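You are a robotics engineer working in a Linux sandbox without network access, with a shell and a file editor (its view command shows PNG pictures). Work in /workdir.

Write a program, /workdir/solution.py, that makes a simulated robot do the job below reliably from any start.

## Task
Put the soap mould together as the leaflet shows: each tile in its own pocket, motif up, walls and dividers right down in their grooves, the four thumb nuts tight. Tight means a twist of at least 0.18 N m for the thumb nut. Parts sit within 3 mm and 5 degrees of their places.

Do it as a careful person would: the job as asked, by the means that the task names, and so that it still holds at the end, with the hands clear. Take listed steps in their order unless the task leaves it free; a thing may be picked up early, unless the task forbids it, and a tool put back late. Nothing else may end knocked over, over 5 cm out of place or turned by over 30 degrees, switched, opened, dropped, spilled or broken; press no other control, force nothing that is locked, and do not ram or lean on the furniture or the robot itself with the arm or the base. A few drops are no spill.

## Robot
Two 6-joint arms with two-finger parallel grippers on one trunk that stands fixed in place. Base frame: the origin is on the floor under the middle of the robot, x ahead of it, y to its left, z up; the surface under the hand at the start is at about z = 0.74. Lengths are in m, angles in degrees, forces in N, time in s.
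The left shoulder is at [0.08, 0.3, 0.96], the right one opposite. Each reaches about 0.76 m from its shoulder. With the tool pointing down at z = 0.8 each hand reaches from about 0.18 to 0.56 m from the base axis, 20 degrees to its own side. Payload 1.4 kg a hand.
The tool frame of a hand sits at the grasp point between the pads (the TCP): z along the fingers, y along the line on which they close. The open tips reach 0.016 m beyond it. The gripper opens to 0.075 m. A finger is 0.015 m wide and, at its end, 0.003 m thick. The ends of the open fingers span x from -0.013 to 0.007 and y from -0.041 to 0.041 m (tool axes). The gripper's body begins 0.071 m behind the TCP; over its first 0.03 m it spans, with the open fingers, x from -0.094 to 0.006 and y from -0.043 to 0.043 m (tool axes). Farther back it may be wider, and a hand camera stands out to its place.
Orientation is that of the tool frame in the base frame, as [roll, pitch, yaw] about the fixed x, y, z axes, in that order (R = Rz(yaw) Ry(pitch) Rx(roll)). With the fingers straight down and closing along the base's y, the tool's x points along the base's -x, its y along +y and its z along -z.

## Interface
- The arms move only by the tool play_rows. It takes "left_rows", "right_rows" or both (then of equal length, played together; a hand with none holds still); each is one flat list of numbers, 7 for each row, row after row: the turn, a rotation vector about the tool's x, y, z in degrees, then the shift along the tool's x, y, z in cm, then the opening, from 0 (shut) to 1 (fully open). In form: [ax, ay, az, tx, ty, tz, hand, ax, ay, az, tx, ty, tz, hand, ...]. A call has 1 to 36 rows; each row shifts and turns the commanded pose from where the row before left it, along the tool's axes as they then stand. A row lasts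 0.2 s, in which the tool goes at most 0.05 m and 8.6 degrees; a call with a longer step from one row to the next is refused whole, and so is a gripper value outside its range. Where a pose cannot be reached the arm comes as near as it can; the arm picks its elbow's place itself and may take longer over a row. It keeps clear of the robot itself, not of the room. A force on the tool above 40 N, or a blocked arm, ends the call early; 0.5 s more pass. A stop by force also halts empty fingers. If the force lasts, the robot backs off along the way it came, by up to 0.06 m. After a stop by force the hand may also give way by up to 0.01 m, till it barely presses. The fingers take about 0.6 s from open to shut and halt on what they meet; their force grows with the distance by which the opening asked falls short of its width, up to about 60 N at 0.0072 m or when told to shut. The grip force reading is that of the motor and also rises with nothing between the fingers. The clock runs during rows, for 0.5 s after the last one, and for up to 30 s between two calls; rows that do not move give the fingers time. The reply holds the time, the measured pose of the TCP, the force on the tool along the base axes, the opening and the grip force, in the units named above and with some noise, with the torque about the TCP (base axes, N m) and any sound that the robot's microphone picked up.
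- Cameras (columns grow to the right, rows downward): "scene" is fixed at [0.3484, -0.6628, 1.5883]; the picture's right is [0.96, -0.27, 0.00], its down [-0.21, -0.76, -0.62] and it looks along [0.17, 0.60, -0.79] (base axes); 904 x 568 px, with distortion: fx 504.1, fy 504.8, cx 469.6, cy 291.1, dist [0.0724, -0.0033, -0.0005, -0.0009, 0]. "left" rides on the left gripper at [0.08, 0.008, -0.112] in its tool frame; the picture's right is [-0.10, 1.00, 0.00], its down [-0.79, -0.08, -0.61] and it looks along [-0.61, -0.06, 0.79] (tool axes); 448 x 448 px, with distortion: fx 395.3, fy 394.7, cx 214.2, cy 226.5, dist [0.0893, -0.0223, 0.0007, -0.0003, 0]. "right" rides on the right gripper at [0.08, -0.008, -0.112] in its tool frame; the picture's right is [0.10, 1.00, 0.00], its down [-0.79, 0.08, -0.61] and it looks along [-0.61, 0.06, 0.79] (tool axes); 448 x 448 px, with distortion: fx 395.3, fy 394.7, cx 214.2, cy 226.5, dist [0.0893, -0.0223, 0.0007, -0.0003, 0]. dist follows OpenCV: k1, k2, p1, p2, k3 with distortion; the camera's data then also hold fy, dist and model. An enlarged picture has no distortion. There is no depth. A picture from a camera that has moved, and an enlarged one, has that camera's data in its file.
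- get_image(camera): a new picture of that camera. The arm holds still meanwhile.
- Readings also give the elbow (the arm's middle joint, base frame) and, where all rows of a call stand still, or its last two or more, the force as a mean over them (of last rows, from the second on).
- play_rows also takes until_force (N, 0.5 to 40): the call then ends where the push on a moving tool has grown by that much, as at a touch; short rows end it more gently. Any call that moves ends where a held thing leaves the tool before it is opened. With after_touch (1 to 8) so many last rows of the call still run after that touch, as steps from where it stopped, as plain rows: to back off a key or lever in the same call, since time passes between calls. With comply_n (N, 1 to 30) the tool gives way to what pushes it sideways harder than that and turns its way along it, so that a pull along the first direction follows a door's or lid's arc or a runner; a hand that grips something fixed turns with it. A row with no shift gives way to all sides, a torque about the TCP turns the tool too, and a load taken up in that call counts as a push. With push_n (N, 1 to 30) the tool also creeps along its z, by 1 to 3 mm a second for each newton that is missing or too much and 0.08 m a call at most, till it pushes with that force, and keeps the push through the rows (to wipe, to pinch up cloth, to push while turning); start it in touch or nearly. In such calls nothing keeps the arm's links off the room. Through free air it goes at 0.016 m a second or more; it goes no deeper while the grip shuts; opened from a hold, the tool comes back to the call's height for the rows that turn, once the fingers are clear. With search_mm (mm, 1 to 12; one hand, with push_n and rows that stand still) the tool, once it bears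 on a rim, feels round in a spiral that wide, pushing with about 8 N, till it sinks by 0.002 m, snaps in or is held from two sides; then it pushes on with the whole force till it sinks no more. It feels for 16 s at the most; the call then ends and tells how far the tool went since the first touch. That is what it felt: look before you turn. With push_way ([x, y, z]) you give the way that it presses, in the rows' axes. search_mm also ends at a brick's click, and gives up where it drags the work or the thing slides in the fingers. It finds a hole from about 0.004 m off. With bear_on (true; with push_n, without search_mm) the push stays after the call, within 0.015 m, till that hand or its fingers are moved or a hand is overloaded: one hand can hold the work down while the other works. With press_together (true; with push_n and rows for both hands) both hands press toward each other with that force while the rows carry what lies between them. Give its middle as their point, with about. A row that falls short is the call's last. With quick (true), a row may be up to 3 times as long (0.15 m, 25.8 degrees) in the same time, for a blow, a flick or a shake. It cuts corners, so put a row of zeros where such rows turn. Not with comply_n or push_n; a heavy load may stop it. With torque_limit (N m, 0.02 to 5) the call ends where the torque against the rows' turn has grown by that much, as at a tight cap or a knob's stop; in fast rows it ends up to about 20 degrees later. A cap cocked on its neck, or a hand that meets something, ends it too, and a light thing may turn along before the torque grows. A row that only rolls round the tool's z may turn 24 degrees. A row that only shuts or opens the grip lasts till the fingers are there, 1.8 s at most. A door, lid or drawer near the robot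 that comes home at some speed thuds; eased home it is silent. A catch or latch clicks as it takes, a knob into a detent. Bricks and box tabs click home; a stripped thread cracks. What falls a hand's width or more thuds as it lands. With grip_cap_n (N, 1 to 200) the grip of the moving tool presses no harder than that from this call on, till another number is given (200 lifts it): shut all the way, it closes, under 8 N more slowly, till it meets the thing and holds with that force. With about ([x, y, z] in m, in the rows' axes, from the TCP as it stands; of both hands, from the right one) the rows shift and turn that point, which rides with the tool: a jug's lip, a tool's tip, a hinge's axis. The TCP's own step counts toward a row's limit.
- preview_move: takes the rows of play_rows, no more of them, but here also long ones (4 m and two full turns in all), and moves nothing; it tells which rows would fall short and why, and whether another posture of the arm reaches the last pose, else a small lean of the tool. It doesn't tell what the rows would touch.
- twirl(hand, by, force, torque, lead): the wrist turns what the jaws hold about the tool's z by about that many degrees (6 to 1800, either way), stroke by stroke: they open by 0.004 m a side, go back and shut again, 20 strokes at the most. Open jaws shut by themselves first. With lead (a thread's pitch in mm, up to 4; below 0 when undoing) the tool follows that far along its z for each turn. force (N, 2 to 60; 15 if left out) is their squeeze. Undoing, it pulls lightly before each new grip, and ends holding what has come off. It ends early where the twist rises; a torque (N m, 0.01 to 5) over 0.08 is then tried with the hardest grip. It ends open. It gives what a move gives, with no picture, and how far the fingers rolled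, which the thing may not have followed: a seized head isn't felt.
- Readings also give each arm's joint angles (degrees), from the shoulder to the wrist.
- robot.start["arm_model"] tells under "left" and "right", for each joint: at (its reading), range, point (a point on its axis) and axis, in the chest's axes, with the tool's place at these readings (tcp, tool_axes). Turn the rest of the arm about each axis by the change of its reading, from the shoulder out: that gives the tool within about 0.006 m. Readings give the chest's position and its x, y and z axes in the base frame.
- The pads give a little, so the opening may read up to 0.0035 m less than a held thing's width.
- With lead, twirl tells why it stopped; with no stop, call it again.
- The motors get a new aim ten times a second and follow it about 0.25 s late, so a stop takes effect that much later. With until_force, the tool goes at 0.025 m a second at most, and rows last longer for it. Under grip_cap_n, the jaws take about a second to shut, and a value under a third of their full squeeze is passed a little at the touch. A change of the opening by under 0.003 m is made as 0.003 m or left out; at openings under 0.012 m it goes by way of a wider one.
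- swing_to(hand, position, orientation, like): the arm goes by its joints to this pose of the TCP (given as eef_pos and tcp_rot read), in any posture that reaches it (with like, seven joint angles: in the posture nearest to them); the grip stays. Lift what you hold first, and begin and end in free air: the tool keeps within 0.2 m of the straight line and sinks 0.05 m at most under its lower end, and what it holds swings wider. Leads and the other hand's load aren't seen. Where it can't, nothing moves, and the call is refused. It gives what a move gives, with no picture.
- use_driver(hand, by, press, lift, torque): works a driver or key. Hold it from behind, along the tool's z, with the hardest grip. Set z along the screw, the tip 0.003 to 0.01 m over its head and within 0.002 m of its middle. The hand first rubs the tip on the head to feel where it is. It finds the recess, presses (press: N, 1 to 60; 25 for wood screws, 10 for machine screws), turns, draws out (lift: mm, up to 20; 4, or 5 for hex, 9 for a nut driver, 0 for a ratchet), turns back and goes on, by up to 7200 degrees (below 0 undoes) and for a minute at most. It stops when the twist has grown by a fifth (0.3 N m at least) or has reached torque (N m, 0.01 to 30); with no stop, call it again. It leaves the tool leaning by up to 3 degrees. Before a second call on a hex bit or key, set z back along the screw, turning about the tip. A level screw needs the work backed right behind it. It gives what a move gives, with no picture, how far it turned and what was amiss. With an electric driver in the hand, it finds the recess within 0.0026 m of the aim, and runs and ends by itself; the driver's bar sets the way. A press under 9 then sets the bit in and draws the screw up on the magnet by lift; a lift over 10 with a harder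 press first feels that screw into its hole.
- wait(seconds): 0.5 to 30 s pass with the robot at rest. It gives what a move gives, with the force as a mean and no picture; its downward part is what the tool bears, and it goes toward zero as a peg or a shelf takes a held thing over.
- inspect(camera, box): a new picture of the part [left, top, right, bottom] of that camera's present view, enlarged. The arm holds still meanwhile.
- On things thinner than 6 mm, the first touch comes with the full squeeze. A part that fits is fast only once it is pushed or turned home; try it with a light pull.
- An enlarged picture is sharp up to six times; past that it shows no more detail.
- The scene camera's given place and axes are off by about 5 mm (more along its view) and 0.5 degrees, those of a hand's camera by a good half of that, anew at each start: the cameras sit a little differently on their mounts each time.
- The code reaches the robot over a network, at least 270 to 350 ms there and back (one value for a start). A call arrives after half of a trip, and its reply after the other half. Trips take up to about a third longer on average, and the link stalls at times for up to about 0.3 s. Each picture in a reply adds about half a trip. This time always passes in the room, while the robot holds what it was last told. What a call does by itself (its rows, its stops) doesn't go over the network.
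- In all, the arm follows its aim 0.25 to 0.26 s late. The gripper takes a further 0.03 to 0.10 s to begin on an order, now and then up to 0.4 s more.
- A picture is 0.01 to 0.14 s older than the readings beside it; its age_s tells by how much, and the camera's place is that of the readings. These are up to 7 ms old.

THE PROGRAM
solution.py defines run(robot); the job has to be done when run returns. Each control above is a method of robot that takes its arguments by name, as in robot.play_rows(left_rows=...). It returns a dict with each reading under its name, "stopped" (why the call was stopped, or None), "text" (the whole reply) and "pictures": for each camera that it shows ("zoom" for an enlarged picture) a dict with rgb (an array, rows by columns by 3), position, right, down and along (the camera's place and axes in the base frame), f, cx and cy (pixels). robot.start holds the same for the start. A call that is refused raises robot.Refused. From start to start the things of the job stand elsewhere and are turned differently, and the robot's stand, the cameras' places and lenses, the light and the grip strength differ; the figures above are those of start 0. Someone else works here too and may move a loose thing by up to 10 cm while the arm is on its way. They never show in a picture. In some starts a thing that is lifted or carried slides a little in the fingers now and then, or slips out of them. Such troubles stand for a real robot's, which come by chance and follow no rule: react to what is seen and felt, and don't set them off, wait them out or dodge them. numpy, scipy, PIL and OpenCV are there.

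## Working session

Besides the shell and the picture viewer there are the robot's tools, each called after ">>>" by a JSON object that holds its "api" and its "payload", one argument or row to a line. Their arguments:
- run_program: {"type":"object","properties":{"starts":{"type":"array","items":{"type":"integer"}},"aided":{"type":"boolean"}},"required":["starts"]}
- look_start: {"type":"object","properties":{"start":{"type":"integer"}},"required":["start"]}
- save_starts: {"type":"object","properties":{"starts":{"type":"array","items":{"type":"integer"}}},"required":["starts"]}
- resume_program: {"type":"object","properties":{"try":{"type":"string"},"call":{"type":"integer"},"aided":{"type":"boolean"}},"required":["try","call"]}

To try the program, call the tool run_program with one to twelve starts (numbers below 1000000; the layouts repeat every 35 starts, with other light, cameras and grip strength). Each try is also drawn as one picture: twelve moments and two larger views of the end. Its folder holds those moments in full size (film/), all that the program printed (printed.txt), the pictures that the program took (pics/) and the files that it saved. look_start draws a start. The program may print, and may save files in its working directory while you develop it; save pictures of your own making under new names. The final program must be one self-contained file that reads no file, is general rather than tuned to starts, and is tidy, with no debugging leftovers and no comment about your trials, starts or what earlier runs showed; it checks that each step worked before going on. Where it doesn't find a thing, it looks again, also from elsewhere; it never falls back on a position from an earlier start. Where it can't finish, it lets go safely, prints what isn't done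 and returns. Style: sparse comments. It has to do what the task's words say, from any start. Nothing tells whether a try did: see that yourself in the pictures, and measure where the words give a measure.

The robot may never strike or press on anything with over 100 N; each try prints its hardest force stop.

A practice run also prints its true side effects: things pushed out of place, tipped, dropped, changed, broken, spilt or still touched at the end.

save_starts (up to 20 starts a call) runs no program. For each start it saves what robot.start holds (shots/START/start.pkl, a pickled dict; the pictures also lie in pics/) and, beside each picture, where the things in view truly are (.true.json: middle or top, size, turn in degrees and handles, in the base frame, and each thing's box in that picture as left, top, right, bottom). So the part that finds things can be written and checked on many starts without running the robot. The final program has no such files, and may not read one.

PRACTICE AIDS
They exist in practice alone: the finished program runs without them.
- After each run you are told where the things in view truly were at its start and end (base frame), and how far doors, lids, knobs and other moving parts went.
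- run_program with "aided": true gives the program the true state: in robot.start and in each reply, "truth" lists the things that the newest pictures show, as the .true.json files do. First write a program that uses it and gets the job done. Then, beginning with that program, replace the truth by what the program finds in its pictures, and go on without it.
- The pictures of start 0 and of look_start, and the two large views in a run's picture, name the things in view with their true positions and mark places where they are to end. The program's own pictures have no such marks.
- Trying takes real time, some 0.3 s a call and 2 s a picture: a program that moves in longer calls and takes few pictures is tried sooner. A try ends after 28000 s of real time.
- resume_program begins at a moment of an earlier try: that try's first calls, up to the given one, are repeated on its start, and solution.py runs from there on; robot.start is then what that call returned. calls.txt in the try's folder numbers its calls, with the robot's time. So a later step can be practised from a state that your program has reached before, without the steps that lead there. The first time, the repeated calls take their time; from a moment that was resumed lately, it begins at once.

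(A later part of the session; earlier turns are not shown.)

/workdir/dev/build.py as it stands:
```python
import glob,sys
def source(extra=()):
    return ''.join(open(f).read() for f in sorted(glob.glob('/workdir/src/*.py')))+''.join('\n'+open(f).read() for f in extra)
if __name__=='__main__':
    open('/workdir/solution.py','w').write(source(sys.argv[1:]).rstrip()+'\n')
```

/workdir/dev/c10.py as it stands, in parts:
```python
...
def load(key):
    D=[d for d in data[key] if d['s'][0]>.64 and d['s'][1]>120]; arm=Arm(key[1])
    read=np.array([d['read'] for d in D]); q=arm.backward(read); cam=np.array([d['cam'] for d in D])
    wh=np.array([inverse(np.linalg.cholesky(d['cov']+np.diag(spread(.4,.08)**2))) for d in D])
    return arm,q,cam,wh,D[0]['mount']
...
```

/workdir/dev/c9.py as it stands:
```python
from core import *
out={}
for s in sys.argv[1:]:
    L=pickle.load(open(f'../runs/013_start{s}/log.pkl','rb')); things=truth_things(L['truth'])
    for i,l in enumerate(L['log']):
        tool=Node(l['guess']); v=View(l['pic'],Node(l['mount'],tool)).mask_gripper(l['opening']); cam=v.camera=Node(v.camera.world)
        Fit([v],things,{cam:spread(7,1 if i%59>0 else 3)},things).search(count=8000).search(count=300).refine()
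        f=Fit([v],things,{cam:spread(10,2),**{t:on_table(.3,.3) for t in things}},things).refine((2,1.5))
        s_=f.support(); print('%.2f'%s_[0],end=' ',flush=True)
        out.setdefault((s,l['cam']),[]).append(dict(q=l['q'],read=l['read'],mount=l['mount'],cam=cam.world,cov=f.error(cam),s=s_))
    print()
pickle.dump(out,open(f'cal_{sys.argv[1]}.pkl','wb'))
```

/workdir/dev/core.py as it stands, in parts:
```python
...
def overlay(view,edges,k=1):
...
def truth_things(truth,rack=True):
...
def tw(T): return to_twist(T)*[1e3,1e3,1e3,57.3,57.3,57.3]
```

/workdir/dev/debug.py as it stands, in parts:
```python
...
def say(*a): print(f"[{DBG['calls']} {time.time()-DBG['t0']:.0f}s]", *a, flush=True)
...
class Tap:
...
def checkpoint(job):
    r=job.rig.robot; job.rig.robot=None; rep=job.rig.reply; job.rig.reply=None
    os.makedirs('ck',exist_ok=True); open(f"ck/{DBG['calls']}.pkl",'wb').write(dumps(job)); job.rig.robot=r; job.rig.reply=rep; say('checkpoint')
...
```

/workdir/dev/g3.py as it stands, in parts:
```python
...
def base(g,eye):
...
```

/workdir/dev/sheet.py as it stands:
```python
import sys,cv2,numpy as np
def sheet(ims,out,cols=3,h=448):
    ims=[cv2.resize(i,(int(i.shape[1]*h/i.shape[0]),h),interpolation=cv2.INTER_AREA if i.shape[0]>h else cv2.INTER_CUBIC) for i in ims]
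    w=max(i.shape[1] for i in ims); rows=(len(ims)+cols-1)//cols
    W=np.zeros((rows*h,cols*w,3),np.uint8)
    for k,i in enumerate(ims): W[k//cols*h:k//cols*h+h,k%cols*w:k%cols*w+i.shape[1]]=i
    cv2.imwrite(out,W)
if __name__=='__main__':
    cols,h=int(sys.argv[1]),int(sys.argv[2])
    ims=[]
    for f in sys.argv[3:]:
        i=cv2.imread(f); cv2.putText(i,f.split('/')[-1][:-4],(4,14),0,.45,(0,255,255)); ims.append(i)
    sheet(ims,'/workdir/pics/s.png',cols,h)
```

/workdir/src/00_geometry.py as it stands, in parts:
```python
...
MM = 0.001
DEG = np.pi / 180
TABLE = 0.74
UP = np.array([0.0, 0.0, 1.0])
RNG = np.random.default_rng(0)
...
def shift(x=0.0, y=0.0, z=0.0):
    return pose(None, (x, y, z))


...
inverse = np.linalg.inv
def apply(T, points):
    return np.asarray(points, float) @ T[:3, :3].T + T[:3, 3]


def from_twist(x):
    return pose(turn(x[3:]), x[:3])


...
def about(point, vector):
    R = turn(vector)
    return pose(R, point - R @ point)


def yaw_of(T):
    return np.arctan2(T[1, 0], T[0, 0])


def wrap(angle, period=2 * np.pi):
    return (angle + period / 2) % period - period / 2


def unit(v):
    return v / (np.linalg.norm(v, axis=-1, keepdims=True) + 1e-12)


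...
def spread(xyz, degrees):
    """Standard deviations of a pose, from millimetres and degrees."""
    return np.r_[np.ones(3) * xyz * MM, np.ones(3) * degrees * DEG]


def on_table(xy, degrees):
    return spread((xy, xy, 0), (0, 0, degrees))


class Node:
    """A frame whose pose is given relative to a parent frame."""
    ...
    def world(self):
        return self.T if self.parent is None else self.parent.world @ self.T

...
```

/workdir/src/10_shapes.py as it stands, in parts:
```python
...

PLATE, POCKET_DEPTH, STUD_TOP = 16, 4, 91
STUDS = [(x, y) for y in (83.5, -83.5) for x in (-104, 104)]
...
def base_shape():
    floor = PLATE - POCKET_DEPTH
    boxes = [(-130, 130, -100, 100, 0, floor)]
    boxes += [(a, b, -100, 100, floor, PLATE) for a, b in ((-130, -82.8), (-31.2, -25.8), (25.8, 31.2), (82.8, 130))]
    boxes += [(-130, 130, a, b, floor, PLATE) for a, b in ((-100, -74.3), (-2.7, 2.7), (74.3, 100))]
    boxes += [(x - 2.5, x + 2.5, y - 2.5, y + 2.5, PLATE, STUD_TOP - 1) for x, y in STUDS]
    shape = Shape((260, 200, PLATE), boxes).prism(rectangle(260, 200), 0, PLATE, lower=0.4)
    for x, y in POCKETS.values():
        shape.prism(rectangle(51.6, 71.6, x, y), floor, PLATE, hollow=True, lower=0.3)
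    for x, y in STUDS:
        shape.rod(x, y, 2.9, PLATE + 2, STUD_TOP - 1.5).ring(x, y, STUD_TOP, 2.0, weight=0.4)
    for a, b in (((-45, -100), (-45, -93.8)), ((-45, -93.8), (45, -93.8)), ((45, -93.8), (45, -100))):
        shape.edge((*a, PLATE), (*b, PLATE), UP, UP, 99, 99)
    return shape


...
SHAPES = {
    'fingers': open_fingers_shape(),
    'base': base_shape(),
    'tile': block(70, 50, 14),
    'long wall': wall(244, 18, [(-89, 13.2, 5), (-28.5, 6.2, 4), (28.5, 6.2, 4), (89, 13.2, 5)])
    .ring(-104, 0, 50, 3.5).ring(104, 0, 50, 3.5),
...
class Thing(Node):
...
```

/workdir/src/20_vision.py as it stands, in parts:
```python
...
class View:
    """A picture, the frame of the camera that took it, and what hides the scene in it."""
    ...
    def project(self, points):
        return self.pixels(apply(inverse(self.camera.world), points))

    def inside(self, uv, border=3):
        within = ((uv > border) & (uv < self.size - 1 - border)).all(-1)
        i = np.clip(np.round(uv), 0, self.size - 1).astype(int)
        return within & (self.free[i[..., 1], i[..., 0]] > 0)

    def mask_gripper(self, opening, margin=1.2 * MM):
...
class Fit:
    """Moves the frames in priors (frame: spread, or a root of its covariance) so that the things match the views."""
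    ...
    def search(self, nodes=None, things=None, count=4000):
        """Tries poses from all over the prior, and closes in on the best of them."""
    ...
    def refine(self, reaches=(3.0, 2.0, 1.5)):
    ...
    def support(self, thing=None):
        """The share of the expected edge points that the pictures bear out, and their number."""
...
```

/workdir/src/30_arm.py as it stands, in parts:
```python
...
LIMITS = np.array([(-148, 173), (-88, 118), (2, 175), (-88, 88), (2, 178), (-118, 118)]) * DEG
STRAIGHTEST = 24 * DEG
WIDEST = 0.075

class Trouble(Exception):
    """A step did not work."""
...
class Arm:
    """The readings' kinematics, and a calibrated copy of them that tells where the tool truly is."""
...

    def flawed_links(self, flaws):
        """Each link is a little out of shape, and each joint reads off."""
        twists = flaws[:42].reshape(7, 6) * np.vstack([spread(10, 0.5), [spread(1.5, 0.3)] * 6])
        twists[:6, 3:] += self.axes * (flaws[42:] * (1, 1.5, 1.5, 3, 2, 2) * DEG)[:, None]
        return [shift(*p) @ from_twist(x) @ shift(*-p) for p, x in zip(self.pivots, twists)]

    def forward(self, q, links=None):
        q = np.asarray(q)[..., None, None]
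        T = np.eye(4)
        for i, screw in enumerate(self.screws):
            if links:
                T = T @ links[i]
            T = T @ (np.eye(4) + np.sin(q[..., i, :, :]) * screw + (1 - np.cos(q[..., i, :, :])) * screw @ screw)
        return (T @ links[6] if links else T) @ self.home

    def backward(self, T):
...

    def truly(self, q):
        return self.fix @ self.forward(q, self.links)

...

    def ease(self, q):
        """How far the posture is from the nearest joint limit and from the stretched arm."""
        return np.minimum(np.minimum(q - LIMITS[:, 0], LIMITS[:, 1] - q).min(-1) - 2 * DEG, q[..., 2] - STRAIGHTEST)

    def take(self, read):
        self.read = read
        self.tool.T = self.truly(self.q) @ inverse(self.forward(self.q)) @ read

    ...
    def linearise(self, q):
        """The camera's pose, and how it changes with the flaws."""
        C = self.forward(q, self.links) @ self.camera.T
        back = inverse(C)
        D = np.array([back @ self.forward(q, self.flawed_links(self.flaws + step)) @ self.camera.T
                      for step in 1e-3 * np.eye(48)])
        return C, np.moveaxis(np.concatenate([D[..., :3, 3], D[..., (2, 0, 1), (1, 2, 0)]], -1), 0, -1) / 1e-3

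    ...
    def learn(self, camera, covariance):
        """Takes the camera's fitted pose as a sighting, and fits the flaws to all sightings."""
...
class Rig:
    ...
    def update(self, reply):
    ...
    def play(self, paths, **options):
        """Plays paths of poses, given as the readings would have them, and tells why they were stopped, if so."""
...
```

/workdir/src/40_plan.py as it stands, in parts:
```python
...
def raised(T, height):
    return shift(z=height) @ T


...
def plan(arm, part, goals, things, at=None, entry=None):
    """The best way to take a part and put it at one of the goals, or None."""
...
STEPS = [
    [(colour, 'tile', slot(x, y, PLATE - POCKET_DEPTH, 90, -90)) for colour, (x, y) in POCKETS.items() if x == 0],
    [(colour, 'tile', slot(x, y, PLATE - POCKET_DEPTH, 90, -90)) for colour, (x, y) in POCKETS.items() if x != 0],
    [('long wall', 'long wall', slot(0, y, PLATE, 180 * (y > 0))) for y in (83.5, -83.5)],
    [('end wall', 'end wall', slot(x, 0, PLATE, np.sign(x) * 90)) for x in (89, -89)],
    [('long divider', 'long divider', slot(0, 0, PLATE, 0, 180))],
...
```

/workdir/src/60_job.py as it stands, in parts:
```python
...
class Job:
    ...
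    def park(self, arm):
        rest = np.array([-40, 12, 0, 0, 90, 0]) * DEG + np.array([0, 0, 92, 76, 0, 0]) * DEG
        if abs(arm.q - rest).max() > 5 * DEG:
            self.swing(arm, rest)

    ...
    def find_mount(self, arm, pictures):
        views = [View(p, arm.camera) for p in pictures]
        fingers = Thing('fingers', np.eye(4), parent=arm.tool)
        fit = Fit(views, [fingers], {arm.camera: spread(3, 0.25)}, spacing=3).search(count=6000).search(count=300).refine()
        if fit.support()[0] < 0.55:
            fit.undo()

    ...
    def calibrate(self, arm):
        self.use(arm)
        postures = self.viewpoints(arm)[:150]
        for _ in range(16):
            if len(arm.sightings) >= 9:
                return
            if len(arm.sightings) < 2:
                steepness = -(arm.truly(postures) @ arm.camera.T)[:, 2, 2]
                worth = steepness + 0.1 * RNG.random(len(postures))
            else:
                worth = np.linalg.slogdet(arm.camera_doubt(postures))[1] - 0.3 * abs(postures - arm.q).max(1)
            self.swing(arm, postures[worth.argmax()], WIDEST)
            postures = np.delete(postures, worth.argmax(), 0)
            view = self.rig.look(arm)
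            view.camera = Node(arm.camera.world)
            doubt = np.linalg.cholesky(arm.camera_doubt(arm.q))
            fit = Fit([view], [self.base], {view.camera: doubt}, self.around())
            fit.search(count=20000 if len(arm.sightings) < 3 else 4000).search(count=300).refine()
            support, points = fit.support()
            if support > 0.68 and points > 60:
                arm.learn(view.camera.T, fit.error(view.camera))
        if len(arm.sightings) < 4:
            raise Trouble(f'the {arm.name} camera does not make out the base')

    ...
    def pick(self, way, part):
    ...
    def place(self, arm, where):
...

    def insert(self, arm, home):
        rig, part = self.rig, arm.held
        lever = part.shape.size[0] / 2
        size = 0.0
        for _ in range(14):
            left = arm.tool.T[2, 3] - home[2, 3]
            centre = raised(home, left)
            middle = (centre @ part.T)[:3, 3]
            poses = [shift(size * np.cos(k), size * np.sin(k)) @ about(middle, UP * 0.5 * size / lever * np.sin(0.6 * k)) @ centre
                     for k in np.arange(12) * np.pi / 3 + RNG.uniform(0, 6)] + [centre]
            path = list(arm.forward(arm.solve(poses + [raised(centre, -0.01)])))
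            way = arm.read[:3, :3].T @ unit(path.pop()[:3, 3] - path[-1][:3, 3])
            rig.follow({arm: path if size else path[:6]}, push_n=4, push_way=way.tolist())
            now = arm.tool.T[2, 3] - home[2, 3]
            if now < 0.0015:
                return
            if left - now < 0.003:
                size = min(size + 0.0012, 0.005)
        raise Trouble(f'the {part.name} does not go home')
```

View /workdir/pics/s.png

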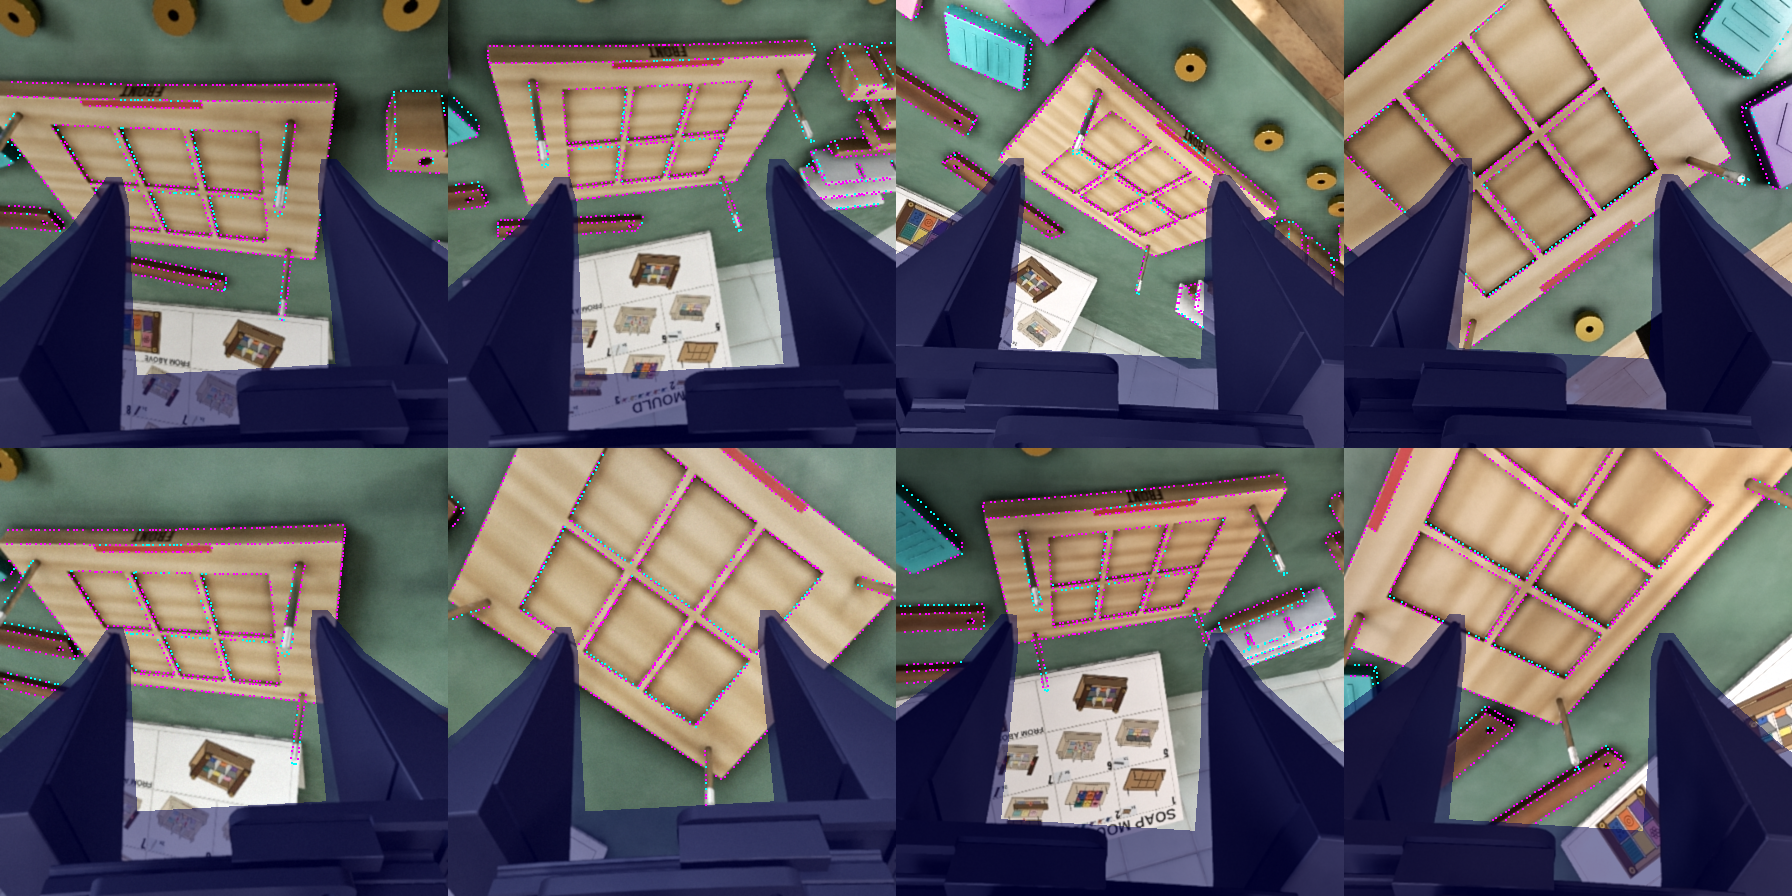

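```bash
cd /workdir/dev && cat > c15.py <<'EOF'
from core import *
import copy
data={**pickle.load(open('cal_11.pkl','rb')),**pickle.load(open('cal_0.pkl','rb'))}
S=SHAPES['base']; P=S.points; z=P[:,2]*1e3; outer=(abs(P[:,0])>.1299)|(abs(P[:,1])>.0999); level=abs(P[:,5])<.5
groups={'low':outer&(z<.1)&level,'top':outer&(abs(z-16)<.1)&level,'pockettop':~outer&(abs(z-16)<.1)&(abs(P[:,1])<.08),'floor':~outer&(abs(z-12)<.1),'stud':z>90}
ims=[]
for s in ('0','14','11'):
    L=pickle.load(open(f'../runs/013_start{s}/log.pkl','rb')); D=data[s,'left']+data[s,'right']
    things=truth_things(L['truth']); base=things[0]; base.T=raised(base.T,.004); parts={}
    for k,m in groups.items():
        t=Thing('base',shift(z=-.004*(k=='stud')),k,base); t.shape=copy.copy(S); t.shape.points=P[m]; t.shape.rods=S.rods if k=='top' else []; t.shape.boxes=S.boxes[:8]-np.array([0,0,.001])[:,None]; parts[k]=t
    views=[]
    for i in list(range(9))+list(range(59,68))+list(range(9,59,3))+list(range(68,118,3)):
        l=L['log'][i]; v=View(l['pic'],Node(l['mount'],Node(np.eye(4)))).mask_gripper(l['opening']); cam=v.camera=Node(D[i]['cam'])
        f=Fit([v],[base]+things[1:],{cam:spread(4,.5)}).search().refine()
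        if f.support(base)[1]>100: views.append(v)
    pri={v.camera:spread(3,.5) for v in views}; pri.update({t:spread((0,0,2),0) for t in parts.values()}); pri.update({t:on_table(.3,.3) for t in things})
    f=Fit(views,list(parts.values())+things[1:],pri).refine((3,2,2,1.5,1.5))
    print(s,len(views),f.support(),{k:(round((t.world[2,3]-TABLE+t.shape.points[0,2])*1e3,2),round(f.support(t)[0],2)) for k,t in parts.items()})
    for v in views[2:5]:
        for st in STUDS[:]:
            u=v.project(apply(base.world,np.r_[st,80]*MM)); 
            if v.inside(u,25) and len(ims)<12:
                x,y=np.round(u).astype(int); ims.append(overlay(v,f.edges,6)[6*(y-25):6*(y+25),6*(x-25):6*(x+25)])
sheet(ims,'../pics/s.png',6,300)
EOF
python c15.py
```

```text
bash:  3324 Killed                     python c15.py
```

View /workdir/pics/s.png

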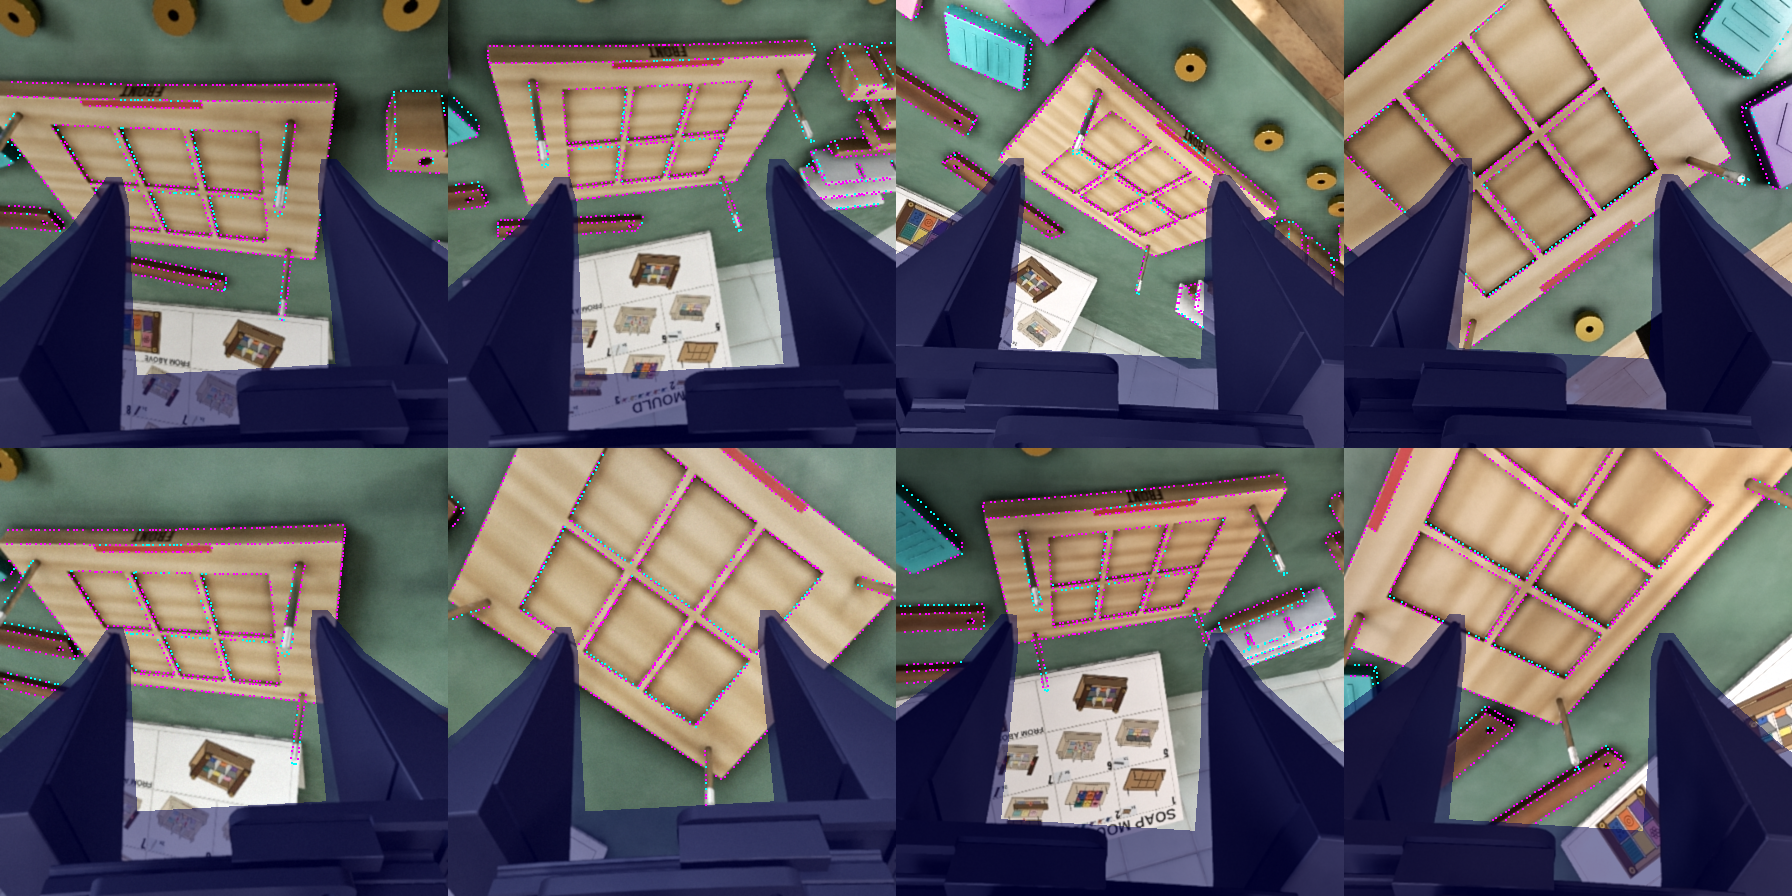

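```bash
cd /workdir/dev && sed -i 's/        if f.support(base)\[1\]>100: views.append(v)/        v.maps={}\n        if f.support(base)[1]>100: views.append(v)/' c15.py && python c15.py
```

```text
0 52 (np.float64(0.8566204483186203), np.float64(26749.350000000006)) {'low': (np.float64(3.37), np.float64(0.89)), 'top': (np.float64(20.19), np.float64(0.88)), 'pockettop': (np.float64(19.71), np.float64(0.91)), 'floor': (np.float64(15.52), np.float64(0.69)), 'stud': (np.float64(91.72), np.float64(0.5))}
14 52 (np.float64(0.8466277609428945), np.float64(27769.675000000003)) {'low': (np.float64(3.37), np.float64(0.88)), 'top': (np.float64(20.26), np.float64(0.86)), 'pockettop': (np.float64(19.62), np.float64(0.9)), 'floor': (np.float64(15.49), np.float64(0.73)), 'stud': (np.float64(91.68), np.float64(0.48))}
11 52 (np.float64(0.8484234109571996), np.float64(27944.35)) {'low': (np.float64(3.33), np.float64(0.9)), 'top': (np.float64(20.27), np.float64(0.87)), 'pockettop': (np.float64(19.75), np.float64(0.9)), 'floor': (np.float64(15.44), np.float64(0.72)), 'stud': (np.float64(91.76), np.float64(0.5))}
```

View /workdir/pics/s.png

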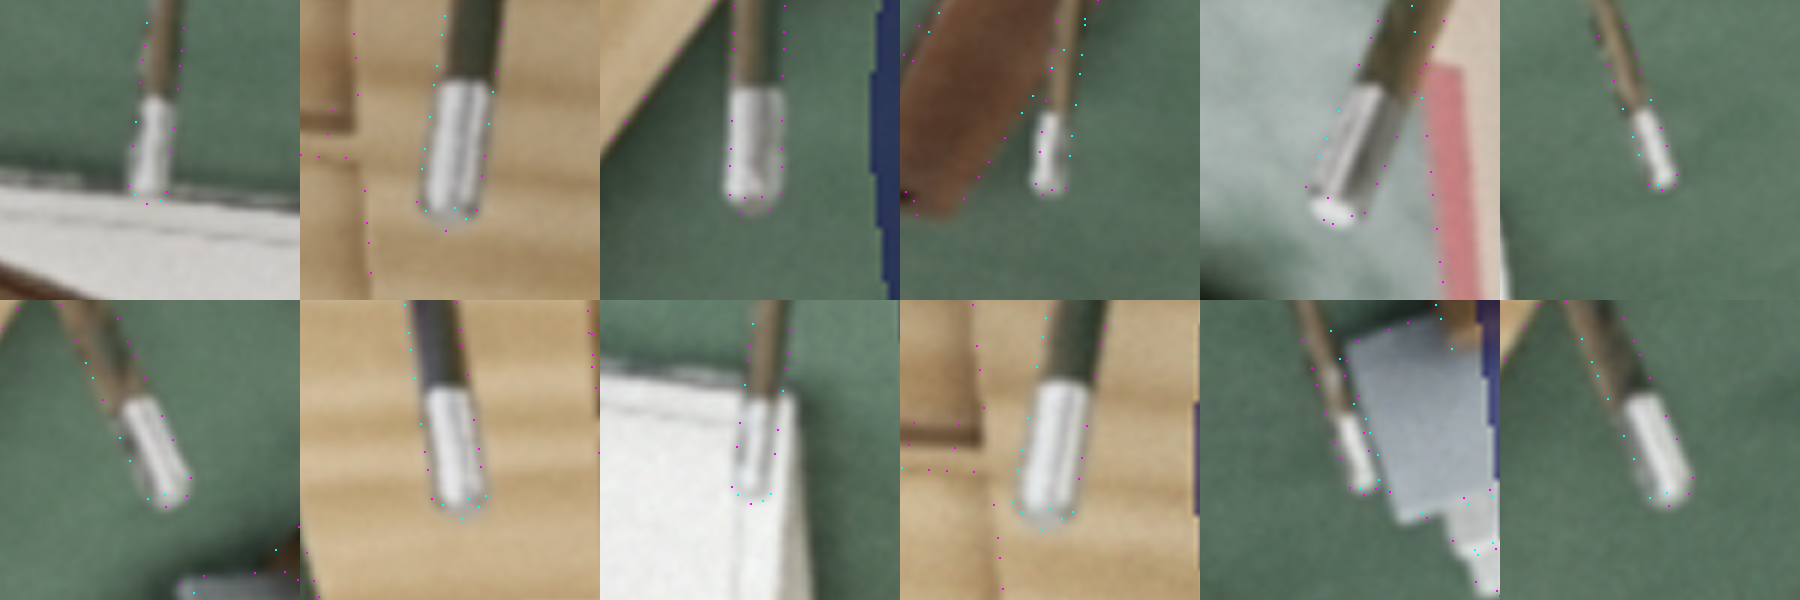

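```bash
cd /workdir && sed -i 's/^PLATE, POCKET_DEPTH, STUD_TOP = 16, 4, 91/FEET, PLATE, POCKET_DEPTH, STUD_TOP = 3.6, 20, 4, 91/; s/prism(rectangle(260, 200), 0, PLATE, lower=0.4)/prism(rectangle(260, 200), FEET, PLATE, lower=0.6)/' src/10_shapes.py && cd dev && export OMP_NUM_THREADS=1 OPENBLAS_NUM_THREADS=1; (python c9.py 11 > /tmp/a.txt &  python c9.py 0 14 > /tmp/b.txt; wait); cut -c1-300 /tmp/a.txt; python c10.py shift clip clip+c clip+c+b
```

```text
0.94 0.91 0.92 0.83 0.84 0.86 0.85 0.82 0.89 0.94 0.72 0.82 0.92 0.86 0.85 0.93 0.83 0.86 0.93 0.84 0.83 0.91 0.75 0.82 0.83 0.86 0.78 0.91 0.75 0.86 0.76 0.75 0.73 0.82 0.77 0.77 0.86 0.89 0.89 0.88 0.92 0.91 0.72 0.84 0.89 0.87 0.77 0.74 0.94 0.70 0.84 0.91 0.89 0.81 0.74 0.75 0.73 0.89 0.88 0.92 
('11', 'left') 59
  shift        1844 rms [3.38 1.9  2.12 0.38 0.29 0.35] off [-1.   1.9 -5.6 10.4 -0.3 -0.7] sh [ 11.9  -2.8 -17.7] [ 0.  -0.7 -0.3]   
  clip         1123 rms [1.44 1.73 1.41 0.39 0.3  0.34] off [-0.9  1.  -1.   6.5 -0.4 -0.3] sh [17.6 -3.5 -4.1] [ 0.2 -0.6 -0.6]  L 8.6 w 21.60 
  clip+c       1010 rms [1.45 1.69 1.49 0.29 0.26 0.31] off [-0.9 -0.1 -1.5  7.1 -0.3 -0.3] sh [18.4 -4.2 -6.3] [ 0.1 -0.7 -0.6]  L 9.0 w 18.54 [ 0.    0.08  0.03  0.46  0.86 -0.  ] 
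  clip+c+b      977 rms [1.42 1.67 1.45 0.29 0.26 0.31] off [-0.9  0.2 -1.4  6.6 -0.3 -0.3] sh [18.3 -4.1 -4.3] [ 0.  -0.7 -0.6]  L 9.0 w 18.03 [-0.    0.06  0.06  0.03  0.04 -0.  ] [ 0.    0.   -0.01  0.33  0.17  0.  ] 
('11', 'right') 58
  shift         393 rms [1.06 1.04 0.73 0.19 0.15 0.18] off [ 0.5  1.   0.3 -3.1  0.5 -0.7] sh [-8.1 -1.5  7.2] [-0.1 -0.7 -0.3]   
  clip          389 rms [1.   1.07 0.74 0.19 0.15 0.18] off [ 0.5  1.   0.3 -3.1  0.5 -0.7] sh [-8.1 -1.5  7.4] [-0.1 -0.7 -0.3]  L 8.4 w 0.39 
  clip+c        306 rms [0.9  1.05 0.67 0.15 0.16 0.15] off [ 0.5  0.3  0.2 -2.8  0.5 -0.7] sh [-7.5 -1.1  7.5] [-0.1 -0.8 -0.3]  L 8.0 w 0.33 [-0.    0.05  0.01  0.41  0.85  0.  ] 
  clip+c+b      300 rms [0.91 1.05 0.67 0.16 0.16 0.14] off [ 0.5  0.3  0.2 -2.8  0.5 -0.7] sh [-7.4 -1.1  7.9] [-0.1 -0.9 -0.3]  L 7.9 w 0.32 [-0.    0.05  0.02  0.35  0.23  0.  ] [0.   0.   0.   0.03 0.15 0.  ] 
('0', 'left') 59
  shift         976 rms [1.92 1.42 1.44 0.22 0.24 0.2 ] off [-0.5  1.3 -1.3  4.2  0.2  0.4] sh [10.4 -2.7 -4.1] [ 0.2 -0.9 -0.3]   
  clip          600 rms [0.93 1.03 1.06 0.22 0.24 0.2 ] off [-0.5  0.9  0.1  3.   0.2  0.4] sh [12.1 -3.2 -0.3] [ 0.3 -0.8 -0.4]  L 8.0 w 12.79 
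  clip+c        513 rms [0.87 1.02 1.   0.17 0.22 0.17] off [-0.5  0.3 -0.2  3.3  0.2  0.4] sh [12.7 -3.6 -0.5] [ 0.2 -0.9 -0.4]  L 8.6 w 11.74 [0.   0.05 0.04 0.53 0.97 0.  ] 
  clip+c+b      487 rms [0.85 1.   0.96 0.16 0.21 0.17] off [-0.6  0.4  0.1  3.1  0.1  0.3] sh [12.5 -3.7  0.6] [ 0.2 -0.9 -0.4]  L 8.9 w 11.49 [-0.    0.04 -0.01  0.23 -0.   -0.  ] [-0.    0.    0.    0.2   0.21 -0.  ] 
('0', 'right') 59
  shift         501 rms [1.5  1.26 0.99 0.29 0.26 0.16] off [ 0.5  1.1 -0.1  1.5  2.2 -1.8] sh [6.8 4.4 3.8] [-0.1 -0.8  0.2]   
  clip          459 rms [1.18 1.12 1.05 0.29 0.25 0.15] off [ 0.5  1.   0.2  1.3  2.2 -1.7] sh [7.3 4.6 4.1] [-0.2 -0.8  0.2]  L 8.6 w 0.61 
  clip+c        377 rms [1.13 1.02 1.02 0.24 0.24 0.14] off [ 0.4  0.7 -0.1  1.2  2.2 -1.8] sh [7.5 5.  6.7] [-0.  -0.9  0.2]  L 9.3 w 0.53 [-0.    0.03  0.07  0.49  0.93 -0.  ] 
  clip+c+b      367 rms [1.13 1.02 1.02 0.23 0.24 0.14] off [ 0.4  0.7 -0.1  1.1  2.2 -1.8] sh [7.5 5.1 7.5] [-0.  -0.9  0.1]  L 9.3 w 0.51 [-0.    0.03  0.08  0.3   0.24 -0.  ] [-0.    0.01 -0.    0.09  0.16 -0.  ] 
('14', 'left') 59
  shift         682 rms [1.96 1.59 0.83 0.27 0.23 0.16] off [-0.6  0.9 -0.5  3.2 -0.7  0.3] sh [10.  -1.6 -2.7] [-0.  -0.8 -0.4]   
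  clip          502 rms [1.32 1.36 0.72 0.26 0.22 0.17] off [-0.5  0.7  0.5  2.3 -0.7  0.5] sh [11.  -0.8  0.3] [ 0.1 -0.7 -0.5]  L 6.6 w 7.43 
  clip+c        415 rms [1.26 1.24 0.72 0.2  0.23 0.14] off [-0.6  0.4  0.2  2.5 -0.7  0.4] sh [11.2 -1.1  1.4] [ 0.  -0.8 -0.5]  L 7.8 w 5.17 [ 0.    0.03  0.02  0.53  0.96 -0.  ] 
  clip+c+b      374 rms [1.25 1.23 0.69 0.2  0.21 0.13] off [-0.6  0.5  0.2  2.3 -0.7  0.4] sh [11.2 -1.1  2.6] [ 0.  -0.9 -0.5]  L 7.7 w 5.06 [ 0.    0.02  0.04  0.02 -0.22  0.  ] [ 0.    0.    0.    0.22  0.25 -0.  ] 
('14', 'right') 58
  shift         939 rms [2.15 2.24 2.46 0.51 0.26 0.37] off [ 0.4  0.7  1.  -4.5 -0.1  4.4] sh [-10.1  -5.5   6.4] [-0.3 -0.3 -0.1]   
  clip          862 rms [1.72 2.3  2.39 0.49 0.26 0.34] off [ 0.4  0.9  0.7 -4.3 -0.1  4.4] sh [-10.8  -5.8   6.4] [-0.3 -0.4 -0.2]  L 8.6 w 0.33 
  clip+c        706 rms [1.67 2.26 2.23 0.4  0.27 0.3 ] off [ 0.4 -0.1  0.5 -4.4 -0.   4.3] sh [-10.1  -5.    8.8] [-0.  -0.4 -0.2]  L 8.4 w 0.53 [-0.    0.06  0.14  0.35  0.93  0.  ] 
  clip+c+b      700 rms [1.68 2.26 2.23 0.39 0.27 0.3 ] off [ 0.4 -0.   0.4 -4.4  0.   4.3] sh [-10.1  -5.    9.3] [-0.  -0.5 -0.2]  L 8.3 w 0.54 [-0.    0.06  0.14  0.34  0.19  0.  ] [-0.   -0.    0.    0.01  0.16 -0.  ] 
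```

```bash
cd /workdir && python - <<'EOF'
s=open('src/30_arm.py').read()
old=s[s.index("    def flawed_links"):s.index("    def forward")]
new='''    def flawed_links(self, flaws):
        """Each link is a little out of shape, and each joint reads off."""
        twists = flaws[:42].reshape(7, 6) * np.vstack([spread(10, 0.4), [spread(0.8, 0.15)] * 5, spread(1.5, 0.3)])
        twists[:6, 3:] += self.axes * (flaws[42:] * (0.7, 0.7, 1, 3, 2, 2) * DEG)[:, None]
        twists[:2, 4] += np.array([-0.7, 0.8]) * DEG
        return [shift(*p) @ from_twist(x) @ shift(*-p) for p, x in zip(self.pivots, twists)]

'''
s=s.replace(old,new)
old=s[s.index("    def truly"):s.index("    def ease")]
new='''    def true_posture(self, q, links):
        """The wrist sags, and the elbow is never farther from its reading than its play."""
        sagged, pitch = np.array(q), np.sum(q[..., 1:4], -1)
        sagged[..., 3] += 0.8 * DEG * np.sin(pitch)
        sagged[..., 4] -= 0.5 * DEG * np.cos(pitch) * np.cos(q[..., 4])
        true = self.backward(self.forward(sagged, links))
        excess = np.clip(true[..., 2], q[..., 2] - ELBOW_PLAY, q[..., 2] + ELBOW_PLAY) - true[..., 2]
        return true + excess[..., None] * (0, -0.49, 1, -0.51, 0, 0)

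    def truly(self, q):
        return self.fix @ self.forward(self.true_posture(q, self.links))

    def solve(self, T):
        """The joint readings at which the tool truly has this pose (or these poses)."""
        q = true = self.backward(inverse(self.fix) @ np.asarray(T))
        for _ in range(5):
            q = q + wrap(true - self.true_posture(q, self.links))
        q[..., 2] = np.where(true[..., 2] < STRAIGHTEST - ELBOW_PLAY, 0, q[..., 2])
        return q

'''
s=s.replace(old,new)
s=s.replace("STRAIGHTEST = 24 * DEG\n","STRAIGHTEST, ELBOW_PLAY = 26 * DEG, 8.5 * DEG\n")
s=s.replace("C = self.forward(q, self.links) @ self.camera.T\n","C = self.forward(self.true_posture(q, self.links)) @ self.camera.T\n")
s=s.replace("back @ self.forward(q, self.flawed_links(self.flaws + step)) @ self.camera.T","back @ self.forward(self.true_posture(q, self.flawed_links(self.flaws + step))) @ self.camera.T")
open('src/30_arm.py','w').write(s)
EOF
cd dev && cat > c16.py <<'EOF'
from core import *
data={**pickle.load(open('cal_11.pkl','rb')),**pickle.load(open('cal_0.pkl','rb'))}
for key,D in data.items():
    arm=Arm(key[1]); arm.camera.T=D[0]['mount']
    def errs(D):
        E=[]
        for d in D:
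            if d['s'][0]<.68 or d['s'][1]<120: continue
            arm.q=d['q']; arm.take(d['read']); E.append(tw(inverse(arm.tool.T@shift(z=.03))@d['cam']@inverse(d['mount'])@shift(z=.03)))
        E=np.array(E); return np.sqrt((E*E).mean(0)).round(2),np.sort(np.linalg.norm(E[:,:3],axis=1))[-3:].round(1)
    for n,d in enumerate(D[:30]):
        arm.q=d['q']; arm.take(d['read']); t0=time.time(); arm.learn(d['cam'],d['cov']); dt=time.time()-t0
        if n in(2,8,29): print(key,n+1,*errs(D[30:]),'%.2fs'%dt)
    qs=np.array([d['q'] for d in D]); T=arm.truly(qs); q2=arm.solve(T); ok=q2[:,2]>0; print('  solve err',np.abs(arm.truly(q2)-T)[ok,:3,3].max()*1e3,ok.sum())
EOF
python c16.py
```

```text
('11', 'left') 3 [2.01 1.95 1.47 0.31 0.32 0.45] [4.3 5.  7. ] 0.05s
('11', 'left') 9 [2.31 1.89 0.94 0.42 0.45 0.52] [5.  5.8 6.6] 0.04s
('11', 'left') 30 [2.06 1.58 1.1  0.3  0.3  0.36] [4.9 5.6 5.7] 0.04s
  solve err 0.011106193239518447 57
('11', 'right') 3 [1.51 1.13 1.04 0.38 0.37 0.22] [3.6 4.  4. ] 0.04s
('11', 'right') 9 [1.59 0.8  1.1  0.29 0.26 0.19] [2.6 4.5 5.9] 0.04s
('11', 'right') 30 [1.21 0.81 0.83 0.22 0.18 0.17] [2.3 3.1 4.9] 0.04s
  solve err 0.007366673111963706 59
('0', 'left') 3 [1.41 1.5  0.89 0.36 0.32 0.29] [3.5 3.5 3.7] 0.04s
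('0', 'left') 9 [1.46 1.37 0.78 0.31 0.32 0.17] [3.6 3.8 4. ] 0.04s
('0', 'left') 30 [1.03 1.08 0.96 0.28 0.21 0.16] [2.7 2.8 3.9] 0.05s
  solve err 0.0054053322193770015 58
('0', 'right') 3 [1.36 1.8  1.34 0.33 0.25 0.32] [4.2 5.5 5.9] 0.04s
('0', 'right') 9 [1.01 1.49 1.07 0.26 0.25 0.21] [3.4 4.7 4.7] 0.04s
('0', 'right') 30 [1.18 1.63 1.   0.28 0.23 0.21] [3.6 5.1 5.4] 0.04s
  solve err 0.03811110133200568 57
('14', 'left') 3 [2.45 2.77 1.33 0.37 0.4  0.19] [7.3 8.  8.1] 0.04s
('14', 'left') 9 [1.22 1.54 0.73 0.22 0.28 0.17] [4.3 4.8 5. ] 0.04s
('14', 'left') 30 [0.87 1.29 0.7  0.22 0.27 0.15] [3.1 3.6 3.9] 0.04s
  solve err 0.02475014382641305 59
('14', 'right') 3 [1.22 1.55 3.33 0.38 0.78 0.23] [ 8.3  9.6 11.2] 0.04s
('14', 'right') 9 [1.61 1.5  3.29 0.29 0.61 0.23] [ 7.3  8.8 12.2] 0.04s
('14', 'right') 30 [0.87 1.36 2.93 0.25 0.58 0.21] [ 5.   6.5 12.5] 0.05s
  solve err 0.006575801350994226 59
```

```bash
cd /workdir
python - <<'EOF'
s=open('src/60_job.py').read()
s=s.replace("if len(arm.sightings) >= 9:","if len(arm.sightings) >= 6:")
old=s[s.index("    def insert"):]
new='''    def press(self, arm, poses, force=4, **options):
        """Lets the tool creep straight down while it goes through these poses."""
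        path = list(arm.forward(arm.solve(poses + [raised(poses[-1], -0.01)])))
        way = arm.read[:3, :3].T @ unit(path.pop()[:3, 3] - path[-1][:3, 3])
        if 'search_mm' in options:
            path = [arm.read] * 3
        return self.rig.play({arm: path}, push_n=force, push_way=way.tolist(), **options)

    def insert(self, arm, home):
        rig, part = self.rig, arm.held
        lever = part.shape.size[0] / 2
        stuck = 0
        for _ in range(16):
            left = arm.tool.T[2, 3] - home[2, 3]
            centre = raised(home, left)
            middle = (centre @ part.T)[:3, 3]
            size = min(0.0012 * stuck, 0.004)
            poses = [shift(size * np.cos(k), size * np.sin(k)) @ about(middle, UP * 0.5 * size / lever * np.sin(0.6 * k)) @ centre
                     for k in np.arange(12) * np.pi / 3 + RNG.uniform(0, 6)] + [centre]
            if stuck == 1 and SEARCH:
                self.press(arm, [centre], 6, search_mm=3)
            else:
                self.press(arm, poses if stuck else poses[:7])
            now = arm.tool.T[2, 3] - home[2, 3]
            say('   insert', part.name, 'stuck', stuck, 'left %.1f' % (now * 1e3), tw(inverse(home @ part.T) @ part.world).round(1))
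            if now < 0.002:
                return
            stuck = stuck + 1 if left - now < 0.004 else 0
        raise Trouble(f'the {part.name} does not go home')
'''
s=s.replace(old,new)
open('src/60_job.py','w').write(s)
EOF
cat > dev/t1.py <<'EOF'
SEARCH=True
def run(robot):
    robot=Tap(robot); job=Job(robot); rig=job.rig
    job.things=truth_things(robot.start['truth']); job.base=job.things[0]
    D=[t for t in job.things if 'divider' in t.kind]; T=D[0].T.copy(); T[:3,3]=np.mean([d.T[:3,3] for d in D],0)-(0,0,.006); job.things.append(Thing('rack',T))
    for arm in rig.arms:
        job.find_mount(arm,[robot.start['pictures'][arm.name]])
    for arm in rig.arms: job.calibrate(arm)
    job.park(rig.right)
    checkpoint(job)
    for step in STEPS[:7]:
        for name,kind,slots in step:
            arm=rig.right if kind in('tile','bar') else rig.left
            t0=time.time()
            ways=[(plan(arm,p,[job.base.world@s for s in slots],job.things),p) for p in job.things if p.name==name and p not in job.placed]
            ways=[w for w in ways if w[0]]
            if not ways: say('no plan',name); continue
            way,part=min(ways,key=lambda w:w[0].cost)
            say('PLAN',name,'cost %.1f'%way.cost,'grasp',way.grasp[:3,3]*1e3,'tilt %.0f'%(np.arcsin(way.grasp[0,2])/DEG),'open',way.opening,'%.1fs'%(time.time()-t0))
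            where=inverse(job.base.world)@way.goal
            try: job.pick(way,part); job.place(arm,where); checkpoint(job)
            except Trouble as e: say('TROUBLE',e); return
    job.park(rig.left); job.park(rig.right)
EOF
cat > dev/p2.py <<'EOF'
from core import *
from layouts import things as tt
L,R=Arm('left'),Arm('right')
for s in map(int,sys.argv[1:]):
    T=truth_things(tt(s)); base=T[0]; placed=[]; out=[]
    for step in STEPS[:7]:
        for name,kind,slots in step:
            arm=R if kind in('tile','bar') else L
            ways=[(plan(arm,p,[base.world@s for s in slots],T),p) for p in T if p.name==name and p not in placed]; ways=[w for w in ways if w[0]]
            if not ways: out.append('--'); continue
            way,part=min(ways,key=lambda w:w[0].cost); part.T=way.goal; placed.append(part); out.append('%2.0f'%way.cost)
    print(s,base.T[:2,3],round(yaw_of(base.T)/DEG),' '.join(out))
EOF
cd dev; python p2.py 7 30 14 24 33 8 0 1 29 28
```

```text
7 [ 0.427 -0.029] 86  0  0  1  1  2  2  0  4  0  2  0  1  1  2  1
30 [0.411 0.027] -92  0  0  2  2  1  1  2  0  0  0  0  1  1  1 --
14 [0.458 0.078] -89  2  0  7  2  5  1  2  0  0  0  1  4 --  1 11
24 [0.411 0.028] -79  0  0  2  2  1  1  1  0  1  0  0  1  1  1  5
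33 [0.475 0.037] -98  1  0  7  2  4  1 --  0  1  0  0  2 --  1 --
8 [ 0.46  -0.046] 86  0  0  1  1  2  2  0 16  0  3  1  1  2  2 --
0 [0.473 0.01 ] -91  1  0  4  2  1  1  7  0  2  0  0  3 --  1 --
1 [ 0.468 -0.07 ] -98  0  0  2  2  1  1 --  0  4  0  3  3 --  1 --
29 [ 0.505 -0.061] -90  1  0  3  2  1  1 --  1 --  1 -- -- --  4 --
28 [0.503 0.043] 80  1  3  1 --  2 --  0 --  0  1  1  1  3 --  1
```

```bash
cd /workdir && python dev/build.py dev/debug.py dev/t1.py
```

```text
(no output)
```

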